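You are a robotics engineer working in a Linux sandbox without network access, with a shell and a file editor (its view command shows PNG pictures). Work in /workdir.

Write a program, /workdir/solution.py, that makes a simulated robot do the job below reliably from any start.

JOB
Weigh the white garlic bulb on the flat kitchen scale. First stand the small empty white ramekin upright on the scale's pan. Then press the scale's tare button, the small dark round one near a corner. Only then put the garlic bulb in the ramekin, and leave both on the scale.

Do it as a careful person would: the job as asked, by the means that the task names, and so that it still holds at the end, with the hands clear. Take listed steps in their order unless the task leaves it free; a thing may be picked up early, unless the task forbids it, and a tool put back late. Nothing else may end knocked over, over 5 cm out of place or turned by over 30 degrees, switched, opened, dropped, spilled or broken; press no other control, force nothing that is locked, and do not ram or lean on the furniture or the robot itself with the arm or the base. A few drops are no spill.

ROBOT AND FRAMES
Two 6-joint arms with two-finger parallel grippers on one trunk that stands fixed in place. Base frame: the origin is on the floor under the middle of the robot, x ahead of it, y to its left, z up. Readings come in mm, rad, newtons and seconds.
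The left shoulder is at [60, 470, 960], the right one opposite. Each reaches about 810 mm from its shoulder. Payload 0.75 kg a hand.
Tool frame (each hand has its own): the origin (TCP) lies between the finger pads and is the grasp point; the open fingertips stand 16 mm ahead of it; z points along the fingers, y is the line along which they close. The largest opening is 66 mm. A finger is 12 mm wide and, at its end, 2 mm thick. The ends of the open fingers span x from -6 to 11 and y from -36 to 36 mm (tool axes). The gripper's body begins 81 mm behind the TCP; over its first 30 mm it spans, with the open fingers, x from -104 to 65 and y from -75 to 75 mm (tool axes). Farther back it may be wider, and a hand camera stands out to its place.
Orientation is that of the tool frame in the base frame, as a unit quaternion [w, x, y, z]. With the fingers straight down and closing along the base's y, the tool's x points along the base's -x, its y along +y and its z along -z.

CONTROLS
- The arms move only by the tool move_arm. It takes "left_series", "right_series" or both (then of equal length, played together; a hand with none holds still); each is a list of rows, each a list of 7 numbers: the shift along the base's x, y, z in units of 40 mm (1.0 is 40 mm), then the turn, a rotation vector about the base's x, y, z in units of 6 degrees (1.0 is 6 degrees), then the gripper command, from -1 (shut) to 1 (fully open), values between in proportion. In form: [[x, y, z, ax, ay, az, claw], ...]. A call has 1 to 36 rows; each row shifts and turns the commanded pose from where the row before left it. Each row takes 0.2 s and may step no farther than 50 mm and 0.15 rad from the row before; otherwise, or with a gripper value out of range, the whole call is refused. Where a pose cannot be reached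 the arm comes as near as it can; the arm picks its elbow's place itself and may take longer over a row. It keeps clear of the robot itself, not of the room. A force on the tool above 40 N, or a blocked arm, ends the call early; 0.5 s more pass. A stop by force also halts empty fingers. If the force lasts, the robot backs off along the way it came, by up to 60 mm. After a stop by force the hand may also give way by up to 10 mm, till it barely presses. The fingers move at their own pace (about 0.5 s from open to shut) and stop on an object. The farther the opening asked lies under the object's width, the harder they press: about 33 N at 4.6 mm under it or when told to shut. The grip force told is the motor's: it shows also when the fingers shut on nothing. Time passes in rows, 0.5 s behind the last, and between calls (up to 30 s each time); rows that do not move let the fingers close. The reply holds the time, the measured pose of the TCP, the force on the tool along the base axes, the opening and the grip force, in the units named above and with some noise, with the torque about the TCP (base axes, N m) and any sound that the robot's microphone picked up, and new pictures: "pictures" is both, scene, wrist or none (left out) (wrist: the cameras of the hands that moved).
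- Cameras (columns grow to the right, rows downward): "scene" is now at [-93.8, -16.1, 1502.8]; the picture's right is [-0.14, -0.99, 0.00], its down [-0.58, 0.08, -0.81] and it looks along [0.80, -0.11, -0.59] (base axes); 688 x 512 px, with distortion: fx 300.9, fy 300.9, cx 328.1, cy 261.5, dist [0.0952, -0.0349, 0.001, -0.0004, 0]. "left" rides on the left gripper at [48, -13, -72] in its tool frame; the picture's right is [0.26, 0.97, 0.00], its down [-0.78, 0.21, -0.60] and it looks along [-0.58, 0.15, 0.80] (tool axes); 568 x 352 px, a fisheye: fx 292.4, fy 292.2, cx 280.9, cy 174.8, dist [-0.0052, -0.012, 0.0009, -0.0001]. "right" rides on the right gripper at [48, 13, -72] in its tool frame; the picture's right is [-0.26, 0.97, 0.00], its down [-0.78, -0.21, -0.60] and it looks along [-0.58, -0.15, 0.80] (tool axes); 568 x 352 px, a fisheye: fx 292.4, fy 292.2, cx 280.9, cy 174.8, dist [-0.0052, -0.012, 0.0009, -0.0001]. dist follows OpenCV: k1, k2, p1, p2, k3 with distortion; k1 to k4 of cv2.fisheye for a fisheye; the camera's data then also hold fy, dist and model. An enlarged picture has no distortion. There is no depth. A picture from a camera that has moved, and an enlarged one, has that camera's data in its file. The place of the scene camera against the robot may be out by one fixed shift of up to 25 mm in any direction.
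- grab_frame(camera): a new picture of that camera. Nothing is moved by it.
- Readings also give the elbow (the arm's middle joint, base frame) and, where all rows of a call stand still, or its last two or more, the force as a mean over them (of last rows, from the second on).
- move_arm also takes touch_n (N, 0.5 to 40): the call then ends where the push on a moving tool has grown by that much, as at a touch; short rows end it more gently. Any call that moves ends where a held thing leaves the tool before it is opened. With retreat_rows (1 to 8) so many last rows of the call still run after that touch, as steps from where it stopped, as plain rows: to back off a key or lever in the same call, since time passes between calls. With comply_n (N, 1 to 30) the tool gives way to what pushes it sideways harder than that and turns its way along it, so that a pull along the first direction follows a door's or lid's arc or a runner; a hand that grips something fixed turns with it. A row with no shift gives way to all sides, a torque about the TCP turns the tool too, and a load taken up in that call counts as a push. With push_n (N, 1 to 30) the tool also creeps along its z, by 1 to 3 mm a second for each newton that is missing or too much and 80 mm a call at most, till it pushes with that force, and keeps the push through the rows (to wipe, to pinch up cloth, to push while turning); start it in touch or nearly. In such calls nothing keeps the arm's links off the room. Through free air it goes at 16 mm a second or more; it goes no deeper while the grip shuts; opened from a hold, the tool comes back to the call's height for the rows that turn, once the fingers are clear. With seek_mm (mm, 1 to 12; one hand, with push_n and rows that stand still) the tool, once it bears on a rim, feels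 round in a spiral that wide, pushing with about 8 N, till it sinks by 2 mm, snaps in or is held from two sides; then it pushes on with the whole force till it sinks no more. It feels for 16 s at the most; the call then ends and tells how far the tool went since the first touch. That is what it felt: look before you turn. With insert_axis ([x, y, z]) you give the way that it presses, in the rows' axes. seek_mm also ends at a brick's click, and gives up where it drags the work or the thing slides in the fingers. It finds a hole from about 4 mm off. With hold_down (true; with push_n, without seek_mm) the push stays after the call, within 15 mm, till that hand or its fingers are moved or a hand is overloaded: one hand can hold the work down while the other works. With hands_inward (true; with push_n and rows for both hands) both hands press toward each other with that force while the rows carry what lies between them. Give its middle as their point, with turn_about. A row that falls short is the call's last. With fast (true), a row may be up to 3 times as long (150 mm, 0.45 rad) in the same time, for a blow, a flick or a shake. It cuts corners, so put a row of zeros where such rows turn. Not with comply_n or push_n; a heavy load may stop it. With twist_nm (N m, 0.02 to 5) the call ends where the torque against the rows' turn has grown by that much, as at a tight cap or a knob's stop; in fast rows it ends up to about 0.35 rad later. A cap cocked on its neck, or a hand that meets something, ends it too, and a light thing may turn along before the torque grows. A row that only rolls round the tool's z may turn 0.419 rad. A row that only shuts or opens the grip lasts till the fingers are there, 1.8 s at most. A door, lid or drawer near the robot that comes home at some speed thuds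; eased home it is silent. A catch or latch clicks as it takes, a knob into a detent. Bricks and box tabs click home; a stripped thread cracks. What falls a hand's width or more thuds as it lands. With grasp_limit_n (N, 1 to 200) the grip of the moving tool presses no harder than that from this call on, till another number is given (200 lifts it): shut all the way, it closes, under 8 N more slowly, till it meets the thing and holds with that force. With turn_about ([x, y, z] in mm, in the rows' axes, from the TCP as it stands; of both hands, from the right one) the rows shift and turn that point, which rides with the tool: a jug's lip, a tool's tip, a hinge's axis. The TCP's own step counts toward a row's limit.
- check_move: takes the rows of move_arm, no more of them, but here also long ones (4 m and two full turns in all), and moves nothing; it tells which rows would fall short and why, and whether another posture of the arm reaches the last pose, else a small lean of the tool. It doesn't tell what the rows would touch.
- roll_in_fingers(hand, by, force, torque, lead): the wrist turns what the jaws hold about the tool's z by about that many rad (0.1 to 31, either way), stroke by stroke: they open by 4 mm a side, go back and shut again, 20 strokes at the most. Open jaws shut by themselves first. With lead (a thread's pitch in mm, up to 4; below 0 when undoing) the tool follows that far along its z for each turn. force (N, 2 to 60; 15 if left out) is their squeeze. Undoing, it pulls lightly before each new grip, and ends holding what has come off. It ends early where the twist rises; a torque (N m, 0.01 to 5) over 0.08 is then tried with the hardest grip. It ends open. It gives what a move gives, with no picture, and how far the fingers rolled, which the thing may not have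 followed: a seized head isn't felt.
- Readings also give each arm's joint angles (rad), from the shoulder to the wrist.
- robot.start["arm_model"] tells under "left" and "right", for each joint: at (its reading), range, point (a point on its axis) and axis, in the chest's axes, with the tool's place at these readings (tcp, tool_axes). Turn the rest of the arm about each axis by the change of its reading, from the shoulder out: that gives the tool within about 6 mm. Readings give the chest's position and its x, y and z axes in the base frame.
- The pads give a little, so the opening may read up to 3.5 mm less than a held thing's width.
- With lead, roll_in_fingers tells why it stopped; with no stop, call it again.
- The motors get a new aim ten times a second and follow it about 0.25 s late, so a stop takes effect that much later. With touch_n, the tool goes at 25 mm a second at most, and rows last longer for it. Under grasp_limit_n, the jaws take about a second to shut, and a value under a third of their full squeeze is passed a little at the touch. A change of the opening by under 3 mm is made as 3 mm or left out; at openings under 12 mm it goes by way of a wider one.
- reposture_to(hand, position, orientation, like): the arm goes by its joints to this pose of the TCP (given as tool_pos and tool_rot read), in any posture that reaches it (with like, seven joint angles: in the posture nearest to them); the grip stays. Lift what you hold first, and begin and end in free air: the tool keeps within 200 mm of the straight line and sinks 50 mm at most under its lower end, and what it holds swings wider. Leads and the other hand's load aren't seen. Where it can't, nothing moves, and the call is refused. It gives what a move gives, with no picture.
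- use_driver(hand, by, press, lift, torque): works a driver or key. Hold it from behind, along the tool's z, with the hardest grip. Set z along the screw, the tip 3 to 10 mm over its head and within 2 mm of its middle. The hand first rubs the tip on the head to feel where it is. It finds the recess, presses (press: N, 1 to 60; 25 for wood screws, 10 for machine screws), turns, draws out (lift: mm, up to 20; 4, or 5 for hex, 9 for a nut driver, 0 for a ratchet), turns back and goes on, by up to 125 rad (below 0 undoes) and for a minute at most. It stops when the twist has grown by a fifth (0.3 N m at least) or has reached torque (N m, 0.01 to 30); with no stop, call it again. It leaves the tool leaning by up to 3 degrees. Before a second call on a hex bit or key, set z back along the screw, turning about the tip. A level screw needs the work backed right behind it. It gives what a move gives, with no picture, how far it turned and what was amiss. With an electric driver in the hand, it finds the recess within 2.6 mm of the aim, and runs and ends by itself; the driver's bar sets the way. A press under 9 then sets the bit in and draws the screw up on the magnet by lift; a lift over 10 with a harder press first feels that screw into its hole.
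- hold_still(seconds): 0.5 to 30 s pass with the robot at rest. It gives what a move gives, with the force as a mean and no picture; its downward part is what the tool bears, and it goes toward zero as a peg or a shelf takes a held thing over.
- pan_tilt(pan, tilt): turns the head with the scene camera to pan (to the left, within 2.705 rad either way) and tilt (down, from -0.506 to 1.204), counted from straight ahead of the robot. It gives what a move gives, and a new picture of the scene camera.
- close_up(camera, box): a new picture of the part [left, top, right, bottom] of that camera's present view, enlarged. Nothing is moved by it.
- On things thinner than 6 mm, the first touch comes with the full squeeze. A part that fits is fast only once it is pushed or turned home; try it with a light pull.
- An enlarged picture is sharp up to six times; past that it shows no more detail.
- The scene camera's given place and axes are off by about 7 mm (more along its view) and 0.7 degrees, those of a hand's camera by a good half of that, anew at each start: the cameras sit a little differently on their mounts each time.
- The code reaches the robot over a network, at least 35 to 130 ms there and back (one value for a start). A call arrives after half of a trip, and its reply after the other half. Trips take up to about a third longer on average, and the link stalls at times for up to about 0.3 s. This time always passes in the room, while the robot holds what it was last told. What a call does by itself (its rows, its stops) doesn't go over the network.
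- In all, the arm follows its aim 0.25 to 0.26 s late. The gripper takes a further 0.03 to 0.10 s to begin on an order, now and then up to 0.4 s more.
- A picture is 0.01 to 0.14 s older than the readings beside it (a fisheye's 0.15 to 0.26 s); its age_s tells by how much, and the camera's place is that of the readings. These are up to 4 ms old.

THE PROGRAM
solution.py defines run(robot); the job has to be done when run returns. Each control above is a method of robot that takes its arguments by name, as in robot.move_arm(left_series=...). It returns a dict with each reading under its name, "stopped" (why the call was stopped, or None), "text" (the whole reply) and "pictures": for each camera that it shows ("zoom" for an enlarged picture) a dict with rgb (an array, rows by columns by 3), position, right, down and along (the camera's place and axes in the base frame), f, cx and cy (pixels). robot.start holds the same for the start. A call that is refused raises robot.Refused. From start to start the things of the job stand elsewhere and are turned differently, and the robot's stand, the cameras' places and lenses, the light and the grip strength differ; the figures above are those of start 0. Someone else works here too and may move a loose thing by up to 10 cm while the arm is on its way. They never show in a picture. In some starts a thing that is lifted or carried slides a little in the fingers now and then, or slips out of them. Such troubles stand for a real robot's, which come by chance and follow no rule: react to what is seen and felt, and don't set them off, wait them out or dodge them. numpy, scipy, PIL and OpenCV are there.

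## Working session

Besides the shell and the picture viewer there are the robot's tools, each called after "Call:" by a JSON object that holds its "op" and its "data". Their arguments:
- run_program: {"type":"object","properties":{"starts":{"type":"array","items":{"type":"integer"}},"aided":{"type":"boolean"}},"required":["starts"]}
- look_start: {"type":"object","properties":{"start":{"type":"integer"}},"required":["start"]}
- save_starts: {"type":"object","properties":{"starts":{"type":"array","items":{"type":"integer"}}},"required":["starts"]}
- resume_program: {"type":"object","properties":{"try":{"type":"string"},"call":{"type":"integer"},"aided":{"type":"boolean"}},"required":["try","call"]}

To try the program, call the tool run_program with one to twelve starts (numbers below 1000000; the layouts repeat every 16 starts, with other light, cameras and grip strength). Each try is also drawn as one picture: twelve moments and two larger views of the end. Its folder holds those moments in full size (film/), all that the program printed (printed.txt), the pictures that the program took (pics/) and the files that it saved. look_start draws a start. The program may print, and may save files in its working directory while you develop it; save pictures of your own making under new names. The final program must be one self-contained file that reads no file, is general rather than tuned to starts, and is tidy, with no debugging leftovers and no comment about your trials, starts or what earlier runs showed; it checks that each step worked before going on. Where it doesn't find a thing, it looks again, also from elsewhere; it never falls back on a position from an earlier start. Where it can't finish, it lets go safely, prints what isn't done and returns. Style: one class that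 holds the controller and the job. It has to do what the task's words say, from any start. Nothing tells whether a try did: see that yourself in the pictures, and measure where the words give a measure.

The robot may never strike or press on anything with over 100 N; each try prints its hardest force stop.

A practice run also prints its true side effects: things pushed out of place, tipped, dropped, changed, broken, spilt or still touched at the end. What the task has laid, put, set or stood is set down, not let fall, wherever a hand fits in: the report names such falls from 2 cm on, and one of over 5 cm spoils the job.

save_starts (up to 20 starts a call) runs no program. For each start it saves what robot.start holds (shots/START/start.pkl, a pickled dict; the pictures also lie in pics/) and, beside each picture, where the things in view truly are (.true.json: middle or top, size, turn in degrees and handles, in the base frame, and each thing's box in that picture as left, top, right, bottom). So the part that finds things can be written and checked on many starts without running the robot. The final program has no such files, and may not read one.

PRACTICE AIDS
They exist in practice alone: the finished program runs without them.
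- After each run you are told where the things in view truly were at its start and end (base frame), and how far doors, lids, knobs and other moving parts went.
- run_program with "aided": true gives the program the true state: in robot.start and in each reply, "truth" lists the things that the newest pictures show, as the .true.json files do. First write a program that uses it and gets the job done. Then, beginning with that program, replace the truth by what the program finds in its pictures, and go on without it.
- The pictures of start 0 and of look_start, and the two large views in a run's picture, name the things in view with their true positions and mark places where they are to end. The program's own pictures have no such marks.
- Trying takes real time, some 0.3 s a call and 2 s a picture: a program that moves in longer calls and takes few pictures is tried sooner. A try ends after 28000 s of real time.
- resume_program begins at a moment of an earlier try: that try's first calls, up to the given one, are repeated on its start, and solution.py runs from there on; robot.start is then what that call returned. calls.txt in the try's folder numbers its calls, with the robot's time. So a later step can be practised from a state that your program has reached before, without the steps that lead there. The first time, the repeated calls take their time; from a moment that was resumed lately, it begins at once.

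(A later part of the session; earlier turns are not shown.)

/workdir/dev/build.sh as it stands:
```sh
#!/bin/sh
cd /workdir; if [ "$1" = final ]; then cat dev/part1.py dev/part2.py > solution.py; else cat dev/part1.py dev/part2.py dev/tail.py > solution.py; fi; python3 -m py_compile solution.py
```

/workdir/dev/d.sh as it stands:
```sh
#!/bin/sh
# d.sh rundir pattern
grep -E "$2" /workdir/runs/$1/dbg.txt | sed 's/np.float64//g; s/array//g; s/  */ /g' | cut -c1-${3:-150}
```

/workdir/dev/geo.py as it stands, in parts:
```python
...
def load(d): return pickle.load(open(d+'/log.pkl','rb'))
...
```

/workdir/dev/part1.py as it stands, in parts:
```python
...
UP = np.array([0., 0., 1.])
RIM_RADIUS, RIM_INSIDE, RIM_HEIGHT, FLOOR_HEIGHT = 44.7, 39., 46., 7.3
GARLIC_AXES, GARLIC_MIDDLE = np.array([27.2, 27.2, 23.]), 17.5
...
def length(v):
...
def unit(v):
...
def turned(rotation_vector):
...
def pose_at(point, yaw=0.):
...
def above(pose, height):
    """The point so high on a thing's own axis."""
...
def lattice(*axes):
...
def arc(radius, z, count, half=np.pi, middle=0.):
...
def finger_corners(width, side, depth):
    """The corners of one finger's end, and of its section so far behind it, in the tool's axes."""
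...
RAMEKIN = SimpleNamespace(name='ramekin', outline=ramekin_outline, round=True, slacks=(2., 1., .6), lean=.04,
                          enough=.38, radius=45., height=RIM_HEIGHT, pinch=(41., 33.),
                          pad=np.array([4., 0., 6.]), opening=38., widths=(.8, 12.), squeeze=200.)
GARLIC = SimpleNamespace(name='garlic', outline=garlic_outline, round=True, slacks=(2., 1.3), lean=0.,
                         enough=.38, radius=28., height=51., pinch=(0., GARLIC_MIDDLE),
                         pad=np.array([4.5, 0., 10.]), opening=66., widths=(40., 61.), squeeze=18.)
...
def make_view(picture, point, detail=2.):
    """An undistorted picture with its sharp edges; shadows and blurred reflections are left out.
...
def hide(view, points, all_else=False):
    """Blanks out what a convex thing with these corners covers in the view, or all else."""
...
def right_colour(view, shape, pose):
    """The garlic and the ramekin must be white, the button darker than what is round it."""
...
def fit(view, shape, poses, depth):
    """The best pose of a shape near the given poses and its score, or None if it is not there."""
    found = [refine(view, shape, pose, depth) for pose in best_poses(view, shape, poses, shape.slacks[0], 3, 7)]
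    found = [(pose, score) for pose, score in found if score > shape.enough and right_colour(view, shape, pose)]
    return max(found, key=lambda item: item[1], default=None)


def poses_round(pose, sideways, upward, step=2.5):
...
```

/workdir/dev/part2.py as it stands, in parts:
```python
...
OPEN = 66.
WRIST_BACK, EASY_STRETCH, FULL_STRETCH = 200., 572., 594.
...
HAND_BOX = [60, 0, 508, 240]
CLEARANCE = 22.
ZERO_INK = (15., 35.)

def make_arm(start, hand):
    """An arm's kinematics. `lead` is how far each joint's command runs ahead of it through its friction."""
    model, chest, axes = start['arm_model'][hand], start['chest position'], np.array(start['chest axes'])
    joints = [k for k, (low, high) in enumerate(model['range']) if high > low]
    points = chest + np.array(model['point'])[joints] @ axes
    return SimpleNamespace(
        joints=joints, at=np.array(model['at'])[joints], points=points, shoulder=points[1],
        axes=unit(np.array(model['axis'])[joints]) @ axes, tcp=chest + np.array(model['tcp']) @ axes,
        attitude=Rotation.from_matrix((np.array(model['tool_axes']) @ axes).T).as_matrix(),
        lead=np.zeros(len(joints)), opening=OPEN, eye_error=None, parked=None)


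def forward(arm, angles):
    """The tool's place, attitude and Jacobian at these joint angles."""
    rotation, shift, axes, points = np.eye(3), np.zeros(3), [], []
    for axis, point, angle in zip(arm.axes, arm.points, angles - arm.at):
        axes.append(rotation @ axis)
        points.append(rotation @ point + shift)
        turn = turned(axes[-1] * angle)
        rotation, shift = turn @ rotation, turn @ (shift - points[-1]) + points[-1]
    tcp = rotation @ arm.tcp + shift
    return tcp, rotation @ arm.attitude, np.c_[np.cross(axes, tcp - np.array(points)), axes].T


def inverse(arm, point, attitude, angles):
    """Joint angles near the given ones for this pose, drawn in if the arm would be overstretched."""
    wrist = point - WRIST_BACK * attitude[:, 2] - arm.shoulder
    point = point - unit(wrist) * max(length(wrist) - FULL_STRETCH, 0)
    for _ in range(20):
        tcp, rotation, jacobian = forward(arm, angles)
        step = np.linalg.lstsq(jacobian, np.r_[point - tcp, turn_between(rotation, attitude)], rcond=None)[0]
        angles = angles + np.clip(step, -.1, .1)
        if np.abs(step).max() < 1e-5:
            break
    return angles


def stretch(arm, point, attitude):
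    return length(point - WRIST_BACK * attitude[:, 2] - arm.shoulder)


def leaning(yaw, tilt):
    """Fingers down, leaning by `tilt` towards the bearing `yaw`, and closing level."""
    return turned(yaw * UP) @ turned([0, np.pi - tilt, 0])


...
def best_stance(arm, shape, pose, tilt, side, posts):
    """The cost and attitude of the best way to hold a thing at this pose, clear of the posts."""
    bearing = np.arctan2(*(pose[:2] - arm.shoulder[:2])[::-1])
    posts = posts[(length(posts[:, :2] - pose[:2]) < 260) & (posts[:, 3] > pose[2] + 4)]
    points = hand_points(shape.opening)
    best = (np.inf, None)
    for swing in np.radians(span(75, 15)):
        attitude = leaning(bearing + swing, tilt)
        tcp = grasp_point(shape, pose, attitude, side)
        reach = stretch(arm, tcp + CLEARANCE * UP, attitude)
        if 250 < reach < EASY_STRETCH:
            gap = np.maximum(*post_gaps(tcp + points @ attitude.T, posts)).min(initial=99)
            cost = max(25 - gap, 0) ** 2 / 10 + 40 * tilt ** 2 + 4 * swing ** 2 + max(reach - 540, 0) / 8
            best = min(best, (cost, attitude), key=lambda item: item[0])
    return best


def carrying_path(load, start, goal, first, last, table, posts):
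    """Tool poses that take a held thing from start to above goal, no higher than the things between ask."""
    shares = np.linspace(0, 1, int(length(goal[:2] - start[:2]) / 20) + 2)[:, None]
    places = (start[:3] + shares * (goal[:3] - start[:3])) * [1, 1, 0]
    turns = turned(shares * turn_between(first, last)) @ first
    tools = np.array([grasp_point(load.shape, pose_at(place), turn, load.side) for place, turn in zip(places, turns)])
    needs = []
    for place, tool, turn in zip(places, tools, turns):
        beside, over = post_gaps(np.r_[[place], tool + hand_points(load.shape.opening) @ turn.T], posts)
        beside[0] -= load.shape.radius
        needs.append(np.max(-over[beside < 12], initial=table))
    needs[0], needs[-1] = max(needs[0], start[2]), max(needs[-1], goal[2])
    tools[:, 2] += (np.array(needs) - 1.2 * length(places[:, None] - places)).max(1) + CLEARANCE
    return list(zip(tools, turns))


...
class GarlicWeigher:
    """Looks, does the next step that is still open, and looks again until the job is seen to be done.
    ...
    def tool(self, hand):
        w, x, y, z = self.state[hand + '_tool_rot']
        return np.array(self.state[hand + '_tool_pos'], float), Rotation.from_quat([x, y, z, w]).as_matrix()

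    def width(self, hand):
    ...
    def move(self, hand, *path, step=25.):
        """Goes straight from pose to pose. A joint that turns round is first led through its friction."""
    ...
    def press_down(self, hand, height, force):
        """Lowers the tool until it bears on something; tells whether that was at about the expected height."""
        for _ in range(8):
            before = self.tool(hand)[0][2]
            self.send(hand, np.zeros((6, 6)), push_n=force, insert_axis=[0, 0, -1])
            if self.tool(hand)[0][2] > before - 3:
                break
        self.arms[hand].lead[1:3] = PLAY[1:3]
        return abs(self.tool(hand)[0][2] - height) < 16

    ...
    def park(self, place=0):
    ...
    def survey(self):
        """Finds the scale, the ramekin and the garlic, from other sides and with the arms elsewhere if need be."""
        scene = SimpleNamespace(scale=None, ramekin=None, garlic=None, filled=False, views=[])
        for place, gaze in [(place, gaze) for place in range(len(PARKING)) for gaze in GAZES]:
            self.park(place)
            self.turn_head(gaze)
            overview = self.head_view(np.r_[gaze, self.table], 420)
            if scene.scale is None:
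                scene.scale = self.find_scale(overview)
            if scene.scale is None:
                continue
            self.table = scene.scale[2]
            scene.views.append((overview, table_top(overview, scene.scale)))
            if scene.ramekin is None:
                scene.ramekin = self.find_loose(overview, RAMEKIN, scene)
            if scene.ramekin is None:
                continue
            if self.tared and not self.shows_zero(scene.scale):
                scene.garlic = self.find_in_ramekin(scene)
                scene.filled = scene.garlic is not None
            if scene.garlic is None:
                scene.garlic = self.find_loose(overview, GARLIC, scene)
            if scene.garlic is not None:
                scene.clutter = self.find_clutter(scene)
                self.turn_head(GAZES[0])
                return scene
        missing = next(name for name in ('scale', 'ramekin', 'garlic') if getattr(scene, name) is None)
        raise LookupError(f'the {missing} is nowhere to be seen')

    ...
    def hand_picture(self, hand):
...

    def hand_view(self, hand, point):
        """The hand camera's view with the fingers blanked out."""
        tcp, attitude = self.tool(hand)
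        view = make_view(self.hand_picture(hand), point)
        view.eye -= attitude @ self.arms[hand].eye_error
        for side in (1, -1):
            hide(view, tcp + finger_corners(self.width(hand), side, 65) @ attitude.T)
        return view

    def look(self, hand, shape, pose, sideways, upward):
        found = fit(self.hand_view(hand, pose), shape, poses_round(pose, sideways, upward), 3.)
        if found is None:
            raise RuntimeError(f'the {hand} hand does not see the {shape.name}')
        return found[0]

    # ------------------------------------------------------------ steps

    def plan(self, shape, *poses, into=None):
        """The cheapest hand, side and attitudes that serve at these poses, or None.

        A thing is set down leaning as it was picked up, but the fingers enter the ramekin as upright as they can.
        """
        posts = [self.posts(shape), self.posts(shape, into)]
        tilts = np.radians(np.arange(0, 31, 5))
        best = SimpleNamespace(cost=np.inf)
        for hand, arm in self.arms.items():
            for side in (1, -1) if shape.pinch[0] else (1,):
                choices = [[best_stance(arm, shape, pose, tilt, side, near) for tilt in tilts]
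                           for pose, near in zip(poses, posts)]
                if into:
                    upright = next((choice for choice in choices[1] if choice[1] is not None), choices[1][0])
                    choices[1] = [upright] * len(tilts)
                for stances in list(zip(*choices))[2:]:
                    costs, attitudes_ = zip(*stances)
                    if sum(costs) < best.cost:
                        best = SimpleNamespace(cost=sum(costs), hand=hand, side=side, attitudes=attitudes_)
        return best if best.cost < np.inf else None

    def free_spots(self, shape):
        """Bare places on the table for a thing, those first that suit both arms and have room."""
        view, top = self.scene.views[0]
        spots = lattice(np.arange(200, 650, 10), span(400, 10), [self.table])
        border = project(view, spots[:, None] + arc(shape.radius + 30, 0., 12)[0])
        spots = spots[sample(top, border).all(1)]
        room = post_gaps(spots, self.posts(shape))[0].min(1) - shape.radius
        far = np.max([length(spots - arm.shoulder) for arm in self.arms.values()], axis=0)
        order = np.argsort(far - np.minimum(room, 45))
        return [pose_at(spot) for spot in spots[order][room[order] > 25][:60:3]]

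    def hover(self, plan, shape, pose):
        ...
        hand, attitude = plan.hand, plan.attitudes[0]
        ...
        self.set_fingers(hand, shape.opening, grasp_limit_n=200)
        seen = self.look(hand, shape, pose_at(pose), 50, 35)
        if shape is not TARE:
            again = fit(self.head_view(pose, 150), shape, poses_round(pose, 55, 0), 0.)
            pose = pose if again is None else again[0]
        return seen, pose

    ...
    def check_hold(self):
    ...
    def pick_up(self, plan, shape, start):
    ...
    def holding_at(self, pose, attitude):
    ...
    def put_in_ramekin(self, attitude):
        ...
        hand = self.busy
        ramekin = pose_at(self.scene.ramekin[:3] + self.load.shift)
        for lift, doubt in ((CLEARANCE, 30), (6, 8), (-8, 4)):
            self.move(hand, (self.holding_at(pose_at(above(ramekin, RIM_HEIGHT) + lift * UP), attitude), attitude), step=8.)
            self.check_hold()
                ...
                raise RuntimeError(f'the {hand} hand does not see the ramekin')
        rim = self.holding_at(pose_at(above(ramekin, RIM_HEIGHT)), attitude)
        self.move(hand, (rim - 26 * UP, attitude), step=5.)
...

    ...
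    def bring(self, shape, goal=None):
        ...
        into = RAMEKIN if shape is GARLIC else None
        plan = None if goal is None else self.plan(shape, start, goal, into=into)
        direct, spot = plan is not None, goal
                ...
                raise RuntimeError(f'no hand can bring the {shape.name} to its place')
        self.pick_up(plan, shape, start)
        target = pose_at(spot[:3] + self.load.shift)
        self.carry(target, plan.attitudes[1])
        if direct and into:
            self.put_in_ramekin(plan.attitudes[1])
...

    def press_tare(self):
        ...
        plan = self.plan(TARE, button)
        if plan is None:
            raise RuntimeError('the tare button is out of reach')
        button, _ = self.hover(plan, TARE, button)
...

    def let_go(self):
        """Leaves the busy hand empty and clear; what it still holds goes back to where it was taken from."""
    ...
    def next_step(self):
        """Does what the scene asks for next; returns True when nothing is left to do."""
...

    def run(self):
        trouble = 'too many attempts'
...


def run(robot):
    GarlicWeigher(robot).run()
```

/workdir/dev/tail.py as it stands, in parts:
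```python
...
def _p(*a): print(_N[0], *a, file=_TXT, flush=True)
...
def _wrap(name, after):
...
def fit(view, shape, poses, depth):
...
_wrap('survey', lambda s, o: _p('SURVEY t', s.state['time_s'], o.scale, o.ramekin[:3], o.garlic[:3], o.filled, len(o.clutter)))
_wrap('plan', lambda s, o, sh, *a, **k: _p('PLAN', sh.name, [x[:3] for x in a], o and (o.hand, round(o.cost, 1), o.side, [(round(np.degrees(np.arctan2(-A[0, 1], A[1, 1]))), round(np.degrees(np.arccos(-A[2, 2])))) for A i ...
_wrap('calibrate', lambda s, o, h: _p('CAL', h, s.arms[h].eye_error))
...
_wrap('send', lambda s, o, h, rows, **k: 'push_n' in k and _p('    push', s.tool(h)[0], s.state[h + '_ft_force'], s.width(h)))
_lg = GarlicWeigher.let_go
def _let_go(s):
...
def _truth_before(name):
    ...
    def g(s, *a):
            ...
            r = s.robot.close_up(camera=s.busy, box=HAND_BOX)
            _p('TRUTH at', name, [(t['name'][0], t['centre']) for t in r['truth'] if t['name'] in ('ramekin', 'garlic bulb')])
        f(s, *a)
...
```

View /workdir/dev/m1.png

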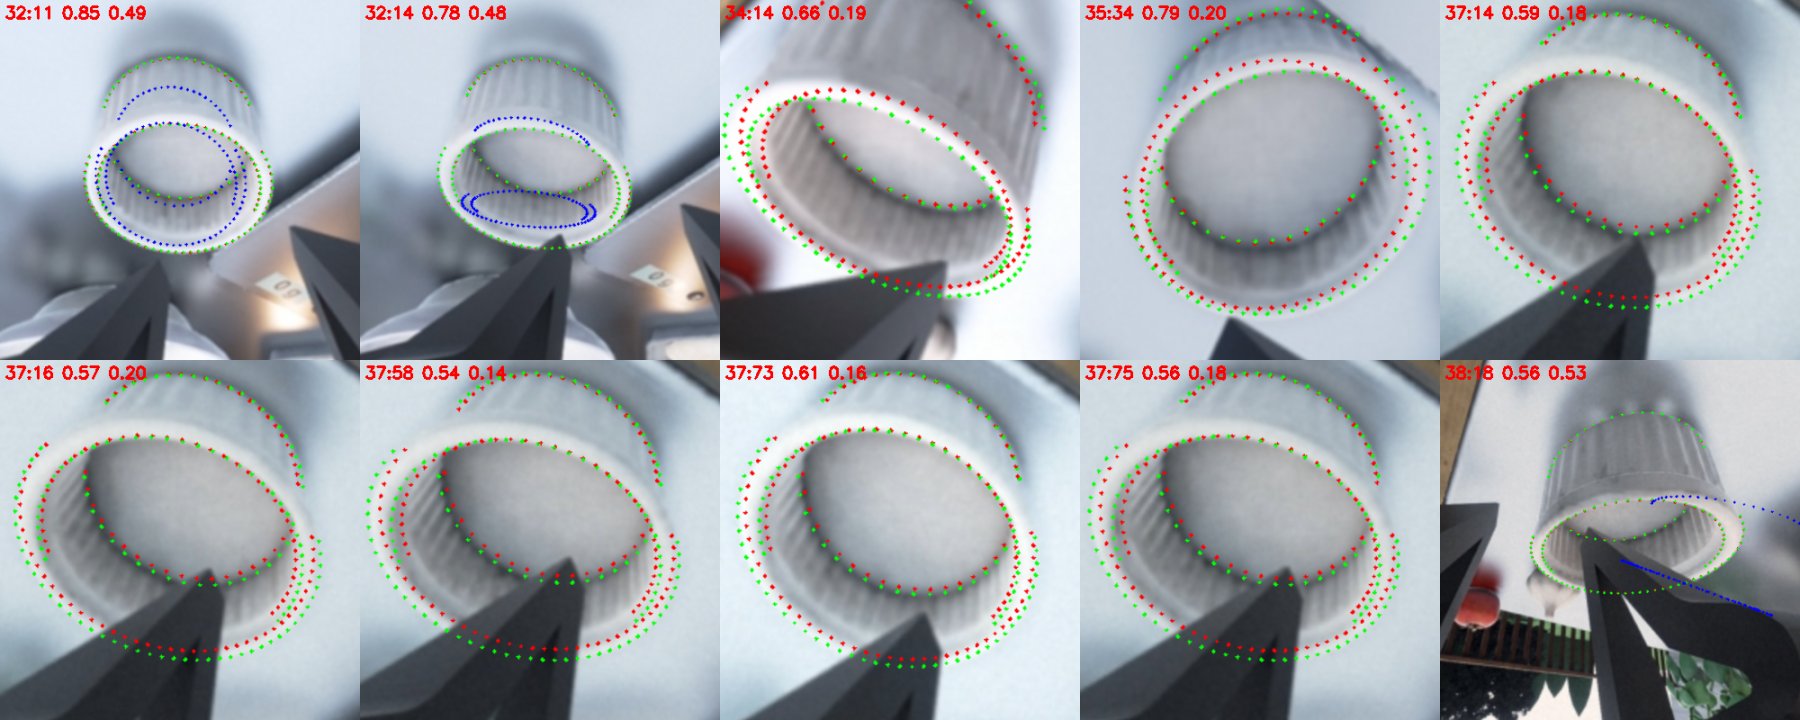

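```bash
cd /workdir; cp dev/part2.py dev/part2_v1.py; python3 - <<'E'
p='dev/part2.py'; s=open(p).read()
def rep(a,b,n=1):
    global s
    assert s.count(a)>=1,a
    s=s.replace(a,b)
def between(a,b,new):
    global s
    i=s.index(a); j=s.index(b,i); s=s[:i]+new+s[j:]
rep('''    """An arm's kinematics. `lead` is how far each joint's command runs ahead of it through its friction."""''',
'''    """An arm's kinematics and errors.

    `lead` is how far each joint's command runs ahead of it through its friction, `twist` how the tool
    is truly turned from where it is read, and `eye_error` how far its camera is off its given place.
    """''')
rep("opening=OPEN, eye_error=None","twist=np.eye(3), opening=OPEN, eye_error=None")
rep("return tcp, rotation @ arm.attitude, np.c_","return tcp, rotation @ arm.attitude @ arm.twist, np.c_")
between("def inverse(","    for _ in range(20):",'''def reach(arm, point, attitude):
    """The line from the shoulder to the wrist."""
    return point - WRIST_BACK * attitude @ arm.twist[2] - arm.shoulder


def inverse(arm, point, attitude, angles):
    """Joint angles near the given ones for this pose; the tool leans if the arm would be overstretched."""
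    for _ in range(3):
        wrist = reach(arm, point, attitude)
        excess = max(length(wrist) - FULL_STRETCH, 0)
        attitude = turned(np.cross(attitude[:, 2], unit(wrist)) * excess / WRIST_BACK) @ attitude
''')
between("def stretch(","def leaning(","")
rep('''        reach = stretch(arm, tcp + CLEARANCE * UP, attitude)
        if 250 < reach < EASY_STRETCH:''','''        stretch = length(reach(arm, tcp + CLEARANCE * UP, attitude))
        if 250 < stretch < EASY_STRETCH:''')
rep("cost = max(25 - gap, 0) ** 2 / 10 + 40 * tilt ** 2 + 4 * swing ** 2 + max(reach - 540, 0) / 8","cost = max(25 - gap, 0) ** 2 / 10 + 75 * tilt ** 3 + 4 * swing ** 2 + max(stretch - 540, 0) / 8")
rep("beside < 12","beside < 20")
rep('''        return np.array(self.state[hand + '_tool_pos'], float), Rotation.from_quat([x, y, z, w]).as_matrix()''',
'''        attitude = Rotation.from_quat([x, y, z, w]).as_matrix() @ self.arms[hand].twist
        return np.array(self.state[hand + '_tool_pos'], float), attitude''')
rep("return abs(self.tool(hand)[0][2] - height) < 16","return -16 < self.tool(hand)[0][2] - height < 24")
between("    def hand_view(","    def look(",'''    def hand_view(self, hand, point):
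        """The hand camera's view with the fingers blanked out."""
        arm, (tcp, attitude) = self.arms[hand], self.tool(hand)
        view = make_view(self.hand_picture(hand), point, detail=1.6)
        turn = attitude @ arm.twist @ attitude.T
        view.eye, view.axes = tcp + turn @ (view.eye - tcp) - attitude @ arm.eye_error, view.axes @ turn.T
        for side in (1, -1):
            hide(view, tcp + finger_corners(self.width(hand), side, 65) @ attitude.T)
        return view

    def straighten(self, hand, ramekin):
        """Learns the tool's twist from how the upright ramekin seems to lean; returns its pose without that."""
        arm, (tcp, attitude) = self.arms[hand], self.tool(hand)
        lean = ramekin[3:] * [1, 1, 0]
        arm.twist = arm.twist @ turned(-lean @ attitude)
        return pose_at(tcp + turned(-lean) @ (ramekin[:3] - tcp))

''')
between("    def plan(","    def free_spots(",'''    def plan(self, shape, *poses, into=None):
        """The cheapest hand, side and attitudes that serve at these poses; the cost is infinite if none does.

        A thing is set down leaning as it was picked up, but the fingers enter the ramekin as upright as they can.
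        """
        posts = [self.posts(shape), self.posts(shape, into)]
        best = SimpleNamespace(cost=np.inf)
        for hand, arm in self.arms.items():
            for side in (1, -1) if shape.pinch[0] else (1,):
                choices = [[best_stance(arm, shape, pose, tilt, side, near) for tilt in TILTS]
                           for pose, near in zip(poses, posts)]
                if into:
                    choices[1] = [min(choices[1][1:], key=lambda choice: choice[0])] * len(TILTS)
                for stances in zip(*choices):
                    costs, turns = zip(*stances)
                    if sum(costs) < best.cost:
                        best = SimpleNamespace(cost=sum(costs), hand=hand, side=side, attitudes=turns)
        return best

''')
rep("arc(shape.radius + 30, 0., 12)","arc(shape.radius + 20, 0., 12)")
rep("[:60:3]]","[:24:4]]")
rep("CLEARANCE = 22.\n","TILTS = np.radians(np.arange(10, 41, 5))\nCLEARANCE = 22.\nHANDOVER_COST = 15.\n")
rep('''        seen = self.look(hand, shape, pose_at(pose), 50, 35)
''','''        seen = self.look(hand, shape, pose_at(pose), 50, 35)
        if shape is RAMEKIN:
            seen = self.straighten(hand, seen)
''')
between("        plan = None if goal is None else","        self.pick_up(plan, shape, start)",'''        plan = SimpleNamespace(cost=np.inf) if goal is None else self.plan(shape, start, goal, into=into)
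        cost, spot = plan.cost, goal
        for free in self.free_spots(shape) if cost > HANDOVER_COST else ():
            first = self.plan(shape, start, free)
            rest = 0. if goal is None else self.plan(shape, free, goal, into=into).cost
            if first.cost + rest + HANDOVER_COST < cost:
                plan, cost, spot = first, first.cost + rest + HANDOVER_COST, free
        if cost == np.inf:
            raise RuntimeError(f'no hand can bring the {shape.name} to its place')
''')
rep("        if direct and into:","        if into and spot is goal:")
rep("        if plan is None:\n            raise RuntimeError('the tare","        if plan.cost == np.inf:\n            raise RuntimeError('the tare")
between("        for lift, doubt in ((CLEARANCE","        rim = self.holding_at(",'''        for lift, doubt in ((CLEARANCE, 30), (6, 8), (-8, 5)):
            over_rim = pose_at(above(ramekin, RIM_HEIGHT) + lift * UP)
            self.move(hand, (self.holding_at(over_rim, attitude), attitude), step=8.)
            self.check_hold()
            tcp, now = self.tool(hand)
            view = self.hand_view(hand, ramekin)
            hide(view, tcp + now @ GARLIC.pad + 1.15 * GARLIC_AXES * unit(lattice(*[(-2, -1, 1, 2)] * 3)))
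            found = fit(view, RAMEKIN, poses_round(ramekin, doubt, 5), 1.5)
            if found is not None and abs(found[0][2] - height) < 12:
                ramekin = found[0]
            elif lift == CLEARANCE:
                raise RuntimeError(f'the {hand} hand does not see the ramekin')
''')
rep("        ramekin = pose_at(self.scene.ramekin[:3] + self.load.shift)\n","        ramekin = pose_at(self.scene.ramekin[:3] + self.load.shift)\n        height = ramekin[2]\n")
between("    def run(self):","def run(robot):",'''    def recover(self, error):
        print(f'Trouble: {error}.')
        for _ in range(3):
            try:
                self.let_go()
                self.park()
                return
            except (RuntimeError, self.robot.Refused) as further:
                print(f'Trouble: {further}.')

    def run(self):
        failures = 0
        for _ in range(30):
            try:
                if self.next_step():
                    break
                failures = 0
            except (RuntimeError, self.robot.Refused) as error:
                self.recover(error)
                failures += 1
                if failures == 6:
                    break
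        print('Done.' if self.open_step is None else f'Not done: {self.open_step} and what follows.')


''')
rep("raise LookupError(f'the {missing}","raise RuntimeError(f'the {missing}")
open(p,'w').write(s)
p='dev/part1.py'; s=open(p).read()
rep("    found = [(pose, score) for pose, score in found if score > shape.enough and right_colour(view, shape, pose)]",
"    found = [(pose, score) for pose, score in found\n             if score > shape.enough and length(pose[3:5]) < .3 and right_colour(view, shape, pose)]")
rep("enough=.38, radius=45.","enough=.35, radius=45.")
rep("pinch=(41., 33.)","pinch=(41., 31.)")
open(p,'w').write(s)
p='dev/tail.py'; s=open(p).read()
rep("o and (o.hand,","o.cost < 1e9 and (o.hand,")
rep("_lg = GarlicWeigher.let_go","_wrap('straighten', lambda s, o, h, r: _p('TWIST', h, np.degrees(Rotation.from_matrix(s.arms[h].twist).as_rotvec())))\n_lg = GarlicWeigher.let_go")
rep("(t['name'][0], t['centre'])","(t['name'][0], t['centre'], t.get('tilt'))")
open(p,'w').write(s)
E
dev/build.sh
```

```text
(no output)
```

Call:
{"op": "run_program", "data": {"starts": [35,36,40,41,42,43], "aided": true}}

```text
start 35: the program ran to its end; ended at 137 s after 121 calls; force stops 0; side effects: none; picture: runs/012_start35/film.png
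truly, at the start (base frame, mm): ramekin middle [444.0, -24.0, 923.0], turned 58.0 degrees; kitchen scale pan top [402.0, 170.0, 918.0], turned 90.0 degrees; kitchen scale tare button middle [506.0, 225.0, 919.0], slid to -0.0 (shut 0.0, open 2.0); garlic bulb middle [440.0, -135.0, 926.0], turned 109.0 degrees; kitchen scale middle [420.0, 170.0, 909.0], turned 90.0 degrees; tomato middle [380.0, -250.0, 925.0], turned 90.0 degrees; serving spoon middle [669.0, 51.0, 955.0], turned 93.0 degrees
truly, at the end (base frame, mm): ramekin middle [396.0, 174.0, 941.0], turned 58.0 degrees; kitchen scale pan top [402.0, 170.0, 918.0], turned 90.0 degrees; kitchen scale tare button middle [506.0, 225.0, 919.0], slid to -0.0 (shut 0.0, open 2.0); garlic bulb middle [393.0, 175.0, 952.0], turned 172.0 degrees; dough ball middle [412.0, 601.0, 919.0]; dough ball middle [525.0, 529.0, 922.0]; tomato middle [380.0, -250.0, 925.0], turned 90.0 degrees; baking tray middle [563.0, 568.0, 913.0], turned 139.0 degrees; dough ball middle [617.0, 431.0, 917.0]; kitchen scale middle [420.0, 170.0, 909.0], turned 90.0 degrees; dough ball middle [506.0, 703.0, 918.0]; dough ball middle [619.0, 621.0, 918.0]
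truly, parts that move: kitchen scale tare button slides from 0 (shut) to 2 (open) mm: -0 at the start, -0 to 2 on the way, -0 at the end
Done.

start 36: the program ran to its end; ended at 182 s after 143 calls; force stops 0; side effects: none; picture: runs/012_start36/film.png
truly, at the start (base frame, mm): ramekin middle [432.0, -133.0, 923.0], turned 0.0 degrees; kitchen scale pan top [452.0, 70.0, 918.0], turned 90.0 degrees; kitchen scale tare button middle [556.0, 125.0, 919.0], slid to -0.0 (shut 0.0, open 2.0); garlic bulb middle [387.0, -251.0, 926.0], turned 106.0 degrees; kitchen scale middle [470.0, 70.0, 909.0], turned 90.0 degrees; tomato middle [430.0, -350.0, 925.0], turned 90.0 degrees
truly, at the end (base frame, mm): ramekin middle [436.0, 63.0, 941.0], turned 32.0 degrees; kitchen scale pan top [452.0, 70.0, 918.0], turned 90.0 degrees; kitchen scale tare button middle [556.0, 125.0, 919.0], slid to -0.0 (shut 0.0, open 2.0); garlic bulb middle [439.0, 72.0, 954.0], turned 173.0 degrees; tomato middle [430.0, -350.0, 925.0], turned 90.0 degrees; dough ball middle [462.0, 501.0, 919.0]; dough ball middle [575.0, 429.0, 922.0]; dough ball middle [556.0, 603.0, 918.0]; baking tray middle [613.0, 468.0, 913.0], turned 139.0 degrees; dough ball middle [669.0, 521.0, 918.0]; dough ball middle [667.0, 331.0, 917.0]
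truly, parts that move: kitchen scale tare button slides from 0 (shut) to 2 (open) mm: -0 at the start, -0 to 2 on the way, -0 at the end
Trouble: the right arm was stopped: stopped in row 9 (right hand): the held thing left the tool; the commanded pose is now the measured one.
Trouble: the left hand does not see the ramekin.
Trouble: the left hand does not see the ramekin.
Trouble: the left hand does not see the ramekin.
Done.

start 40: the program ran to its end; ended at 133 s after 121 calls; force stops 0; side effects: none; picture: runs/012_start40/film.png
truly, at the start (base frame, mm): ramekin middle [522.0, -90.0, 923.0], turned 89.0 degrees; kitchen scale pan top [452.0, 70.0, 918.0], turned 90.0 degrees; kitchen scale tare button middle [556.0, 125.0, 919.0], slid to -0.0 (shut 0.0, open 2.0); garlic bulb middle [516.0, -259.0, 926.0], turned 151.0 degrees; tomato middle [430.0, -350.0, 925.0], turned 90.0 degrees; kitchen scale middle [470.0, 70.0, 909.0], turned 90.0 degrees
truly, at the end (base frame, mm): ramekin middle [437.0, 57.0, 941.0], turned 135.0 degrees; kitchen scale pan top [452.0, 70.0, 918.0], turned 90.0 degrees; kitchen scale tare button middle [556.0, 125.0, 919.0], slid to -0.0 (shut 0.0, open 2.0); garlic bulb middle [439.0, 58.0, 952.0], turned 171.0 degrees; tomato middle [430.0, -350.0, 925.0], turned 90.0 degrees; dough ball middle [462.0, 501.0, 919.0]; dough ball middle [575.0, 429.0, 922.0]; dough ball middle [556.0, 603.0, 918.0]; baking tray middle [613.0, 468.0, 913.0], turned 139.0 degrees; dough ball middle [669.0, 521.0, 918.0]; dough ball middle [667.0, 331.0, 917.0]
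truly, parts that move: kitchen scale tare button slides from 0 (shut) to 2 (open) mm: -0 at the start, -0 to 2 on the way, -0 at the end
Trouble: the ramekin has moved.
Trouble: the right arm was stopped: stopped in row 6 (right hand): the held thing left the tool; the commanded pose is now the measured one.
Done.

start 41: the program ran to its end; ended at 371 s after 379 calls; force stops 0; side effects: garlic is still touched; picture: runs/012_start41/film.png
truly, at the start (base frame, mm): ramekin middle [394.0, -181.0, 923.0], turned -7.0 degrees; kitchen scale pan top [452.0, 120.0, 918.0], turned 90.0 degrees; kitchen scale tare button middle [556.0, 175.0, 919.0], slid to -0.0 (shut 0.0, open 2.0); garlic bulb middle [576.0, -170.0, 926.0], turned -171.0 degrees; tomato middle [430.0, -300.0, 925.0], turned 90.0 degrees; kitchen scale middle [470.0, 120.0, 909.0], turned 90.0 degrees
truly, at the end (base frame, mm): ramekin middle [447.0, 124.0, 941.0], turned 52.0 degrees; kitchen scale pan top [452.0, 120.0, 918.0], turned 90.0 degrees; kitchen scale tare button middle [556.0, 175.0, 919.0], slid to -0.0 (shut 0.0, open 2.0); garlic bulb middle [335.0, 445.0, 1150.0], turned -77.0 degrees; dough ball middle [462.0, 551.0, 919.0]; tomato middle [430.0, -300.0, 925.0], turned 90.0 degrees; dough ball middle [575.0, 479.0, 922.0]; baking tray middle [613.0, 518.0, 913.0], turned 139.0 degrees; dough ball middle [556.0, 653.0, 918.0]; dough ball middle [667.0, 381.0, 917.0]; dough ball middle [669.0, 571.0, 918.0]; kitchen scale middle [470.0, 120.0, 909.0], turned 90.0 degrees
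truly, parts that move: kitchen scale tare button slides from 0 (shut) to 2 (open) mm: -0 at the start, -0 to 2 on the way, -0 at the end
Trouble: the right hand does not see the ramekin.
Trouble: the left arm was stopped: stopped in row 1 (left hand): the held thing left the tool; the commanded pose is now the measured one.
Trouble: the right hand does not see the garlic.
Trouble: the right hand does not see the garlic.
Trouble: the right hand does not see the garlic.
Trouble: the right hand does not see the garlic.
Trouble: the right hand does not see the garlic.
Trouble: the right hand does not see the garlic.
Not done: putting the garlic in the ramekin and what follows.

start 42: the program ran to its end; ended at 179 s after 174 calls; force stops 0; side effects: garlic on the floor; picture: runs/012_start42/film.png
truly, at the start (base frame, mm): ramekin middle [438.0, -69.0, 923.0], turned 60.0 degrees; kitchen scale pan top [452.0, 120.0, 918.0], turned 90.0 degrees; kitchen scale tare button middle [556.0, 175.0, 919.0], slid to -0.0 (shut 0.0, open 2.0); garlic bulb middle [505.0, -196.0, 926.0], turned -178.0 degrees; kitchen scale middle [470.0, 120.0, 909.0], turned 90.0 degrees; tomato middle [430.0, -300.0, 925.0], turned 90.0 degrees
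truly, at the end (base frame, mm): ramekin middle [431.0, 126.0, 941.0], turned 87.0 degrees; kitchen scale pan top [452.0, 120.0, 918.0], turned 90.0 degrees; kitchen scale tare button middle [556.0, 175.0, 919.0], slid to -0.0 (shut 0.0, open 2.0); dough ball middle [462.0, 551.0, 919.0]; tomato middle [430.0, -300.0, 925.0], turned 90.0 degrees; dough ball middle [575.0, 479.0, 922.0]; baking tray middle [613.0, 518.0, 913.0], turned 139.0 degrees; dough ball middle [556.0, 653.0, 918.0]; dough ball middle [667.0, 381.0, 917.0]; dough ball middle [669.0, 571.0, 918.0]; kitchen scale middle [470.0, 120.0, 909.0], turned 90.0 degrees
truly, parts that move: kitchen scale tare button slides from 0 (shut) to 2 (open) mm: -0 at the start, -0 to 2 on the way, -0 at the end
Trouble: the garlic has moved.
Done.

start 43: the program ran to its end; ended at 245 s after 221 calls; force stops 0; side effects: none; picture: runs/012_start43/film.png
truly, at the start (base frame, mm): ramekin middle [413.0, -44.0, 923.0], turned -161.0 degrees; kitchen scale pan top [452.0, 120.0, 918.0], turned 90.0 degrees; kitchen scale tare button middle [556.0, 175.0, 919.0], slid to -0.0 (shut 0.0, open 2.0); garlic bulb middle [413.0, -165.0, 926.0], turned -149.0 degrees; kitchen scale middle [470.0, 120.0, 909.0], turned 90.0 degrees; tomato middle [430.0, -300.0, 925.0], turned 90.0 degrees
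truly, at the end (base frame, mm): ramekin middle [443.0, 119.0, 941.0], turned -129.0 degrees; kitchen scale pan top [452.0, 120.0, 918.0], turned 90.0 degrees; kitchen scale tare button middle [556.0, 175.0, 919.0], slid to -0.0 (shut 0.0, open 2.0); garlic bulb middle [438.0, 122.0, 952.0], turned -126.0 degrees; dough ball middle [462.0, 551.0, 919.0]; tomato middle [430.0, -300.0, 925.0], turned 90.0 degrees; dough ball middle [575.0, 479.0, 922.0]; baking tray middle [613.0, 518.0, 913.0], turned 139.0 degrees; dough ball middle [556.0, 653.0, 918.0]; dough ball middle [667.0, 381.0, 917.0]; dough ball middle [669.0, 571.0, 918.0]; kitchen scale middle [470.0, 120.0, 909.0], turned 90.0 degrees
truly, parts that move: kitchen scale tare button slides from 0 (shut) to 2 (open) mm: -0 at the start, -0 to 2 on the way, -0 at the end
Trouble: the left hand does not see the ramekin.
Trouble: the left hand does not see the ramekin.
Trouble: the left hand does not see the ramekin.
Done.
```

```bash
cd /workdir; dev/d.sh 012_start42 '.' | grep -v -E 'fit.*head|PLAN|fingers|push' | awk '$1>=56' | grep -E 'SURV|LETGO|PICK|PRESS|TRUTH|fit|ink' | cut -c1-140 | tail -32
```

```text
71 fit tare button hand [555.1 166.6 918.7] d[-0.1 -0.1 -1.4] lean[-0. -0.] 1.00
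75 PRESSED True dz 1.5 moved [ 1.7 -1.5 -6.6] F [9.8, -4.7, 14.3] t 81.1
81 SURVEY t 86.4 [484.8 87.9 897.8 -0. -0. 0. ] [451.7 92.9 915.8] [ 525.4 -228.9 897.8] False 1704
82 ink 28.5
85 fit garlic hand [ 500.7 -198.4 905.6] d[-24.7 30.6 7.8] lean[ 0. -0.] 0.77
88 fit garlic hand [ 501.2 -195.5 901.6] d[ 0.5 2.9 -4. ] lean[ 0. -0.] 0.72
90 fit garlic hand [ 502.5 -195.6 896.8] d[ 1.3 -0.1 -4.8] lean[ 0. -0.] 0.61
92 fit garlic hand [ 503.6 -196. 896.2] d[ 1.1 -0.4 -0.6] lean[ 0. -0.] 0.60
95 PICKED [-21.7 32.9 -1.6] 55.8 15.8
100 PRESSED True dz -5.1 moved [ 0.2 0.7 -14.8] F [3.3, 2.7, 9.6] t 110.2
101 TRUTH at release [('r', [437.0, 124.0, 941.0], 0), ('g', [399.0, -34.0, 926.0], 0)]
108 ink 28.5
109 SURVEY t 116.8 [484.1 87.9 898.3 -0. -0. 0. ] [451.1 93. 916.3] [415.1 -64.7 898.3] False 1671
110 ink 28.5
113 fit garlic hand [390.8 -40.9 904.3] d[-24.4 23.8 6. ] lean[ 0. -0.] 0.61
116 fit garlic hand [390.2 -42.9 901.6] d[-0.5 -2. -2.8] lean[ 0. -0.] 0.53
118 fit garlic hand [391.5 -44.8 899.1] d[ 1.3 -1.9 -2.5] lean[ 0. -0.] 0.46
120 fit garlic hand [392.5 -44.2 897.7] d[ 1. 0.6 -1.4] lean[ 0. -0.] 0.54
123 PICKED [-22.2 20.5 -0.6] 53.8 16.9
127 fit ramekin hand [435.7 111.2 908.8] d[ 6.8 -2.3 -7. ] lean[-2.2 0. ] 0.48
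129 fit ramekin hand [436.5 111.1 901.9] d[ 0.8 -0.1 -6.9] lean[-2.4 1.3] 0.36
131 fit ramekin hand NONE
133 TRUTH at release_in_ramekin [('r', [436.0, 123.0, 942.0], 2), ('g', [439.0, 120.0, 969.0], 16)]
144 ink 28.5
150 ink 0.0
153 SURVEY t 154.7 [484.1 87.8 898.5 -0. 0. 0. ] [445.5 94.6 916.5] [493.4 123.9 916.5] False 2520
156 fit garlic hand [432.3 99.1 940.3] d[-61. -24.8 23.8] lean[ 0. -0.] 0.59
159 fit garlic hand [406.8 84.9 952.9] d[-25.5 -14.2 12.6] lean[ 0. -0.] 0.73
159 LETGO RuntimeError: the garlic has moved
166 ink 28.0
172 ink 0.0
174 SURVEY t 173.2 [482.2 86.6 898.3 -0. -0. 0. ] [443.7 94. 916.3] [472.3 100.7 923.6] True 2540
```

```bash
cd /workdir; dev/d.sh 012_start41 '.' | grep -v -E 'fit.*head|PLAN' | grep -B12 -A7 'LETGO.*held' | cut -c1-130; dev/d.sh 012_start41 'SURV' | tail -3
```

```text
57 fit ramekin hand [438.1 -33.6 901.6] d[-1.7 -1.9 -2.1] lean[-0.5 -0.3] 0.64
58 mv l d [ 3.4 -14.4 -31.6] err [-0.4 -0.8 4.3] F [2.3, -1.8, 5.5] w 38.1 z 987.5
59 fit ramekin hand [445.1 -35. 895.1] d[ 7. -1.4 -6.4] lean[-0.3 -4.6] 0.52
60 mv l d [ 9.4 -10.8 -34.4] err [-1.5 2.6 -6.2] F [-14.1, 19.4, -3.7] w 38.1 z 946.9
61 fit ramekin hand [440.3 -34.1 898.4] d[-4.8 0.9 3.2] lean[-0.7 -2.6] 0.60
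62 mv l d [ 1.4 -10. -10.4] err [ 1.5 1. -1. ] F [-12.8, 20.3, -2.3] w 38.1 z 935.5
63 mv l d [-1.5 -1. 1. ] err [ 0.3 -1.5 0. ] F [0.0, 2.5, 3.0] w 38.1 z 936.5
64 fingers 0.0 6.3
65 PICKED [-10.2 -4.7 -0.5] 6.1 33.0
66 mv l d [ 0. 0. 22.] err [-1.5 1.5 -6.6] F [-16.0, 23.4, -7.0] w 6.0 z 951.6
67 mv l d [ 1.5 -1.5 6.6] err [-1. -0.8 0.9] F [-15.7, 24.1, -7.5] w 6.0 z 959.1
68 mv l d [ 20.2 142.4 20.4] err [ 0.9 -2.4 2.8] F [13.1, -16.5, 1.1] w 11.6 z 982.3
69 LETGO RuntimeError: the left arm was stopped: stopped in row 1 (left hand): the held thing left the tool; the commanded pose is
70 fingers 10.0 10.0
71 mv l d [-29.7 24.7 81.3] err [ 1.7 -1.6 -2.4] F [1.4, -0.2, -8.8] w 10.0 z 1063.1
72 mv l d [-63.7 339.5 86.9] err [ 2.4 -0.9 7.1] F [-10.3, 0.1, -11.1] w 10.0 z 1157.1
76 SURVEY t 84.1 [480. 125.1 899.3 0. 0. -0. ] [462.7 124.8 917.3] [ 583.9 -164.9 899.3] False 1595
77 mv l d [ 197.7 -248.6 -96.5] err [-3.4 3.6 -8.7] F [-16.1, 9.5, -5.8] w 0.0 z 1051.9
78 fingers 0.0 0.0
79 fit tare button hand [562.7 174.2 917.5] d[-3.4 -5.7 -2.8] lean[-0. 0.] 1.00
312 SURVEY t 293.2 [479.6 124.8 899.6 -0. 0. 0. ] [457. 129.5 917.6] [ 237.2 -295.6 899.6] False 3135
341 SURVEY t 319.4 [480.1 125. 899.2 0. 0. -0. ] [457.4 129.6 917.2] [ 237.7 -295.8 899.2] False 3036
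369 SURVEY t 345.3 [480.1 125.2 899.1 -0. 0. -0. ] [457.4 129.6 917.1] [ 237.5 -295.7 899.1] False 2998
```

```bash
cd /workdir; dev/d.sh 012_start42 'mv|fingers' | awk '$1>=126 && $1<=142' | cut -c1-120; dev/d.sh 012_start41 '.' | grep -v -E 'fit.*head|PLAN' | grep -A12 'TRUTH at release_in' | cut -c1-120; python3 dev/vf.py 5 0.55 012_start42:127,129,131,133,153,156,173,174 012_start41:68,150
```

```text
126 mv l d [ 0.1 5.6 -8.9] err [0.4 1.8 0.1] F [14.6, -17.9, 4.5] w 51.7 z 1012.2
128 mv l d [ 6.4 -2.3 -23.1] err [0.5 1.6 1.8] F [2.3, -2.7, 6.3] w 51.7 z 990.9
130 mv l d [ -0.5 -1.6 -15.8] err [-0.6 0.1 -0.4] F [2.9, -2.0, 5.7] w 51.7 z 974.7
132 mv l d [ 0.6 -0.1 -17.6] err [-0.3 -0.7 4.1] F [3.7, -2.5, 9.0] w 51.7 z 961.2
134 fingers 57.7 53.1
135 fingers 50.1 52.3
136 mv l d [-1.5 1.6 7.7] err [-2.1 1.5 -7.4] F [11.0, -9.1, -2.4] w 52.3 z 960.5
137 fingers 57.7 57.3
138 fingers 54.3 53.8
139 mv l d [-16.4 16.4 87. ] err [ 2.6 -3.1 -3.4] F [0.3, 0.3, -9.7] w 52.6 z 1047.5
140 mv l d [-89.2 322.6 102.5] err [ 0.2 0.1 12.4] F [12.3, -2.0, 7.6] w 52.6 z 1162.4
146 TRUTH at release_in_ramekin [('r', [452.0, 120.0, 941.0], 0), ('g', [453.0, 117.0, 965.0], 9)]
147 fingers 60.1 54.2
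148 fingers 51.2 54.2
149 mv l d [-1.6 1.4 7.7] err [-1.4 0.8 -7.5] F [15.1, -12.4, 2.3] w 54.1 z 963.4
150 fingers 60.1 54.6
151 fingers 51.6 54.2
152 mv l d [-1.6 1.4 7.7] err [-2.6 2. -7.7] F [1.8, -1.8, -4.8] w 54.2 z 963.7
153 fingers 60.1 54.6
154 fingers 51.6 54.2
155 mv l d [-1.4 1.3 7.8] err [ 1.6 -1.7 -0.7] F [0.7, -1.1, -8.2] w 54.2 z 972.5
156 mv l d [-16.2 14.8 87.3] err [ 2.2 -2.3 1.7] F [1.4, -0.7, -8.7] w 54.2 z 1061.5
157 mv l d [-100.5 315.3 88.5] err [ 0. 0.3 12.3] F [12.0, -1.5, 7.7] w 54.2 z 1162.3
161 ink 28.5
```

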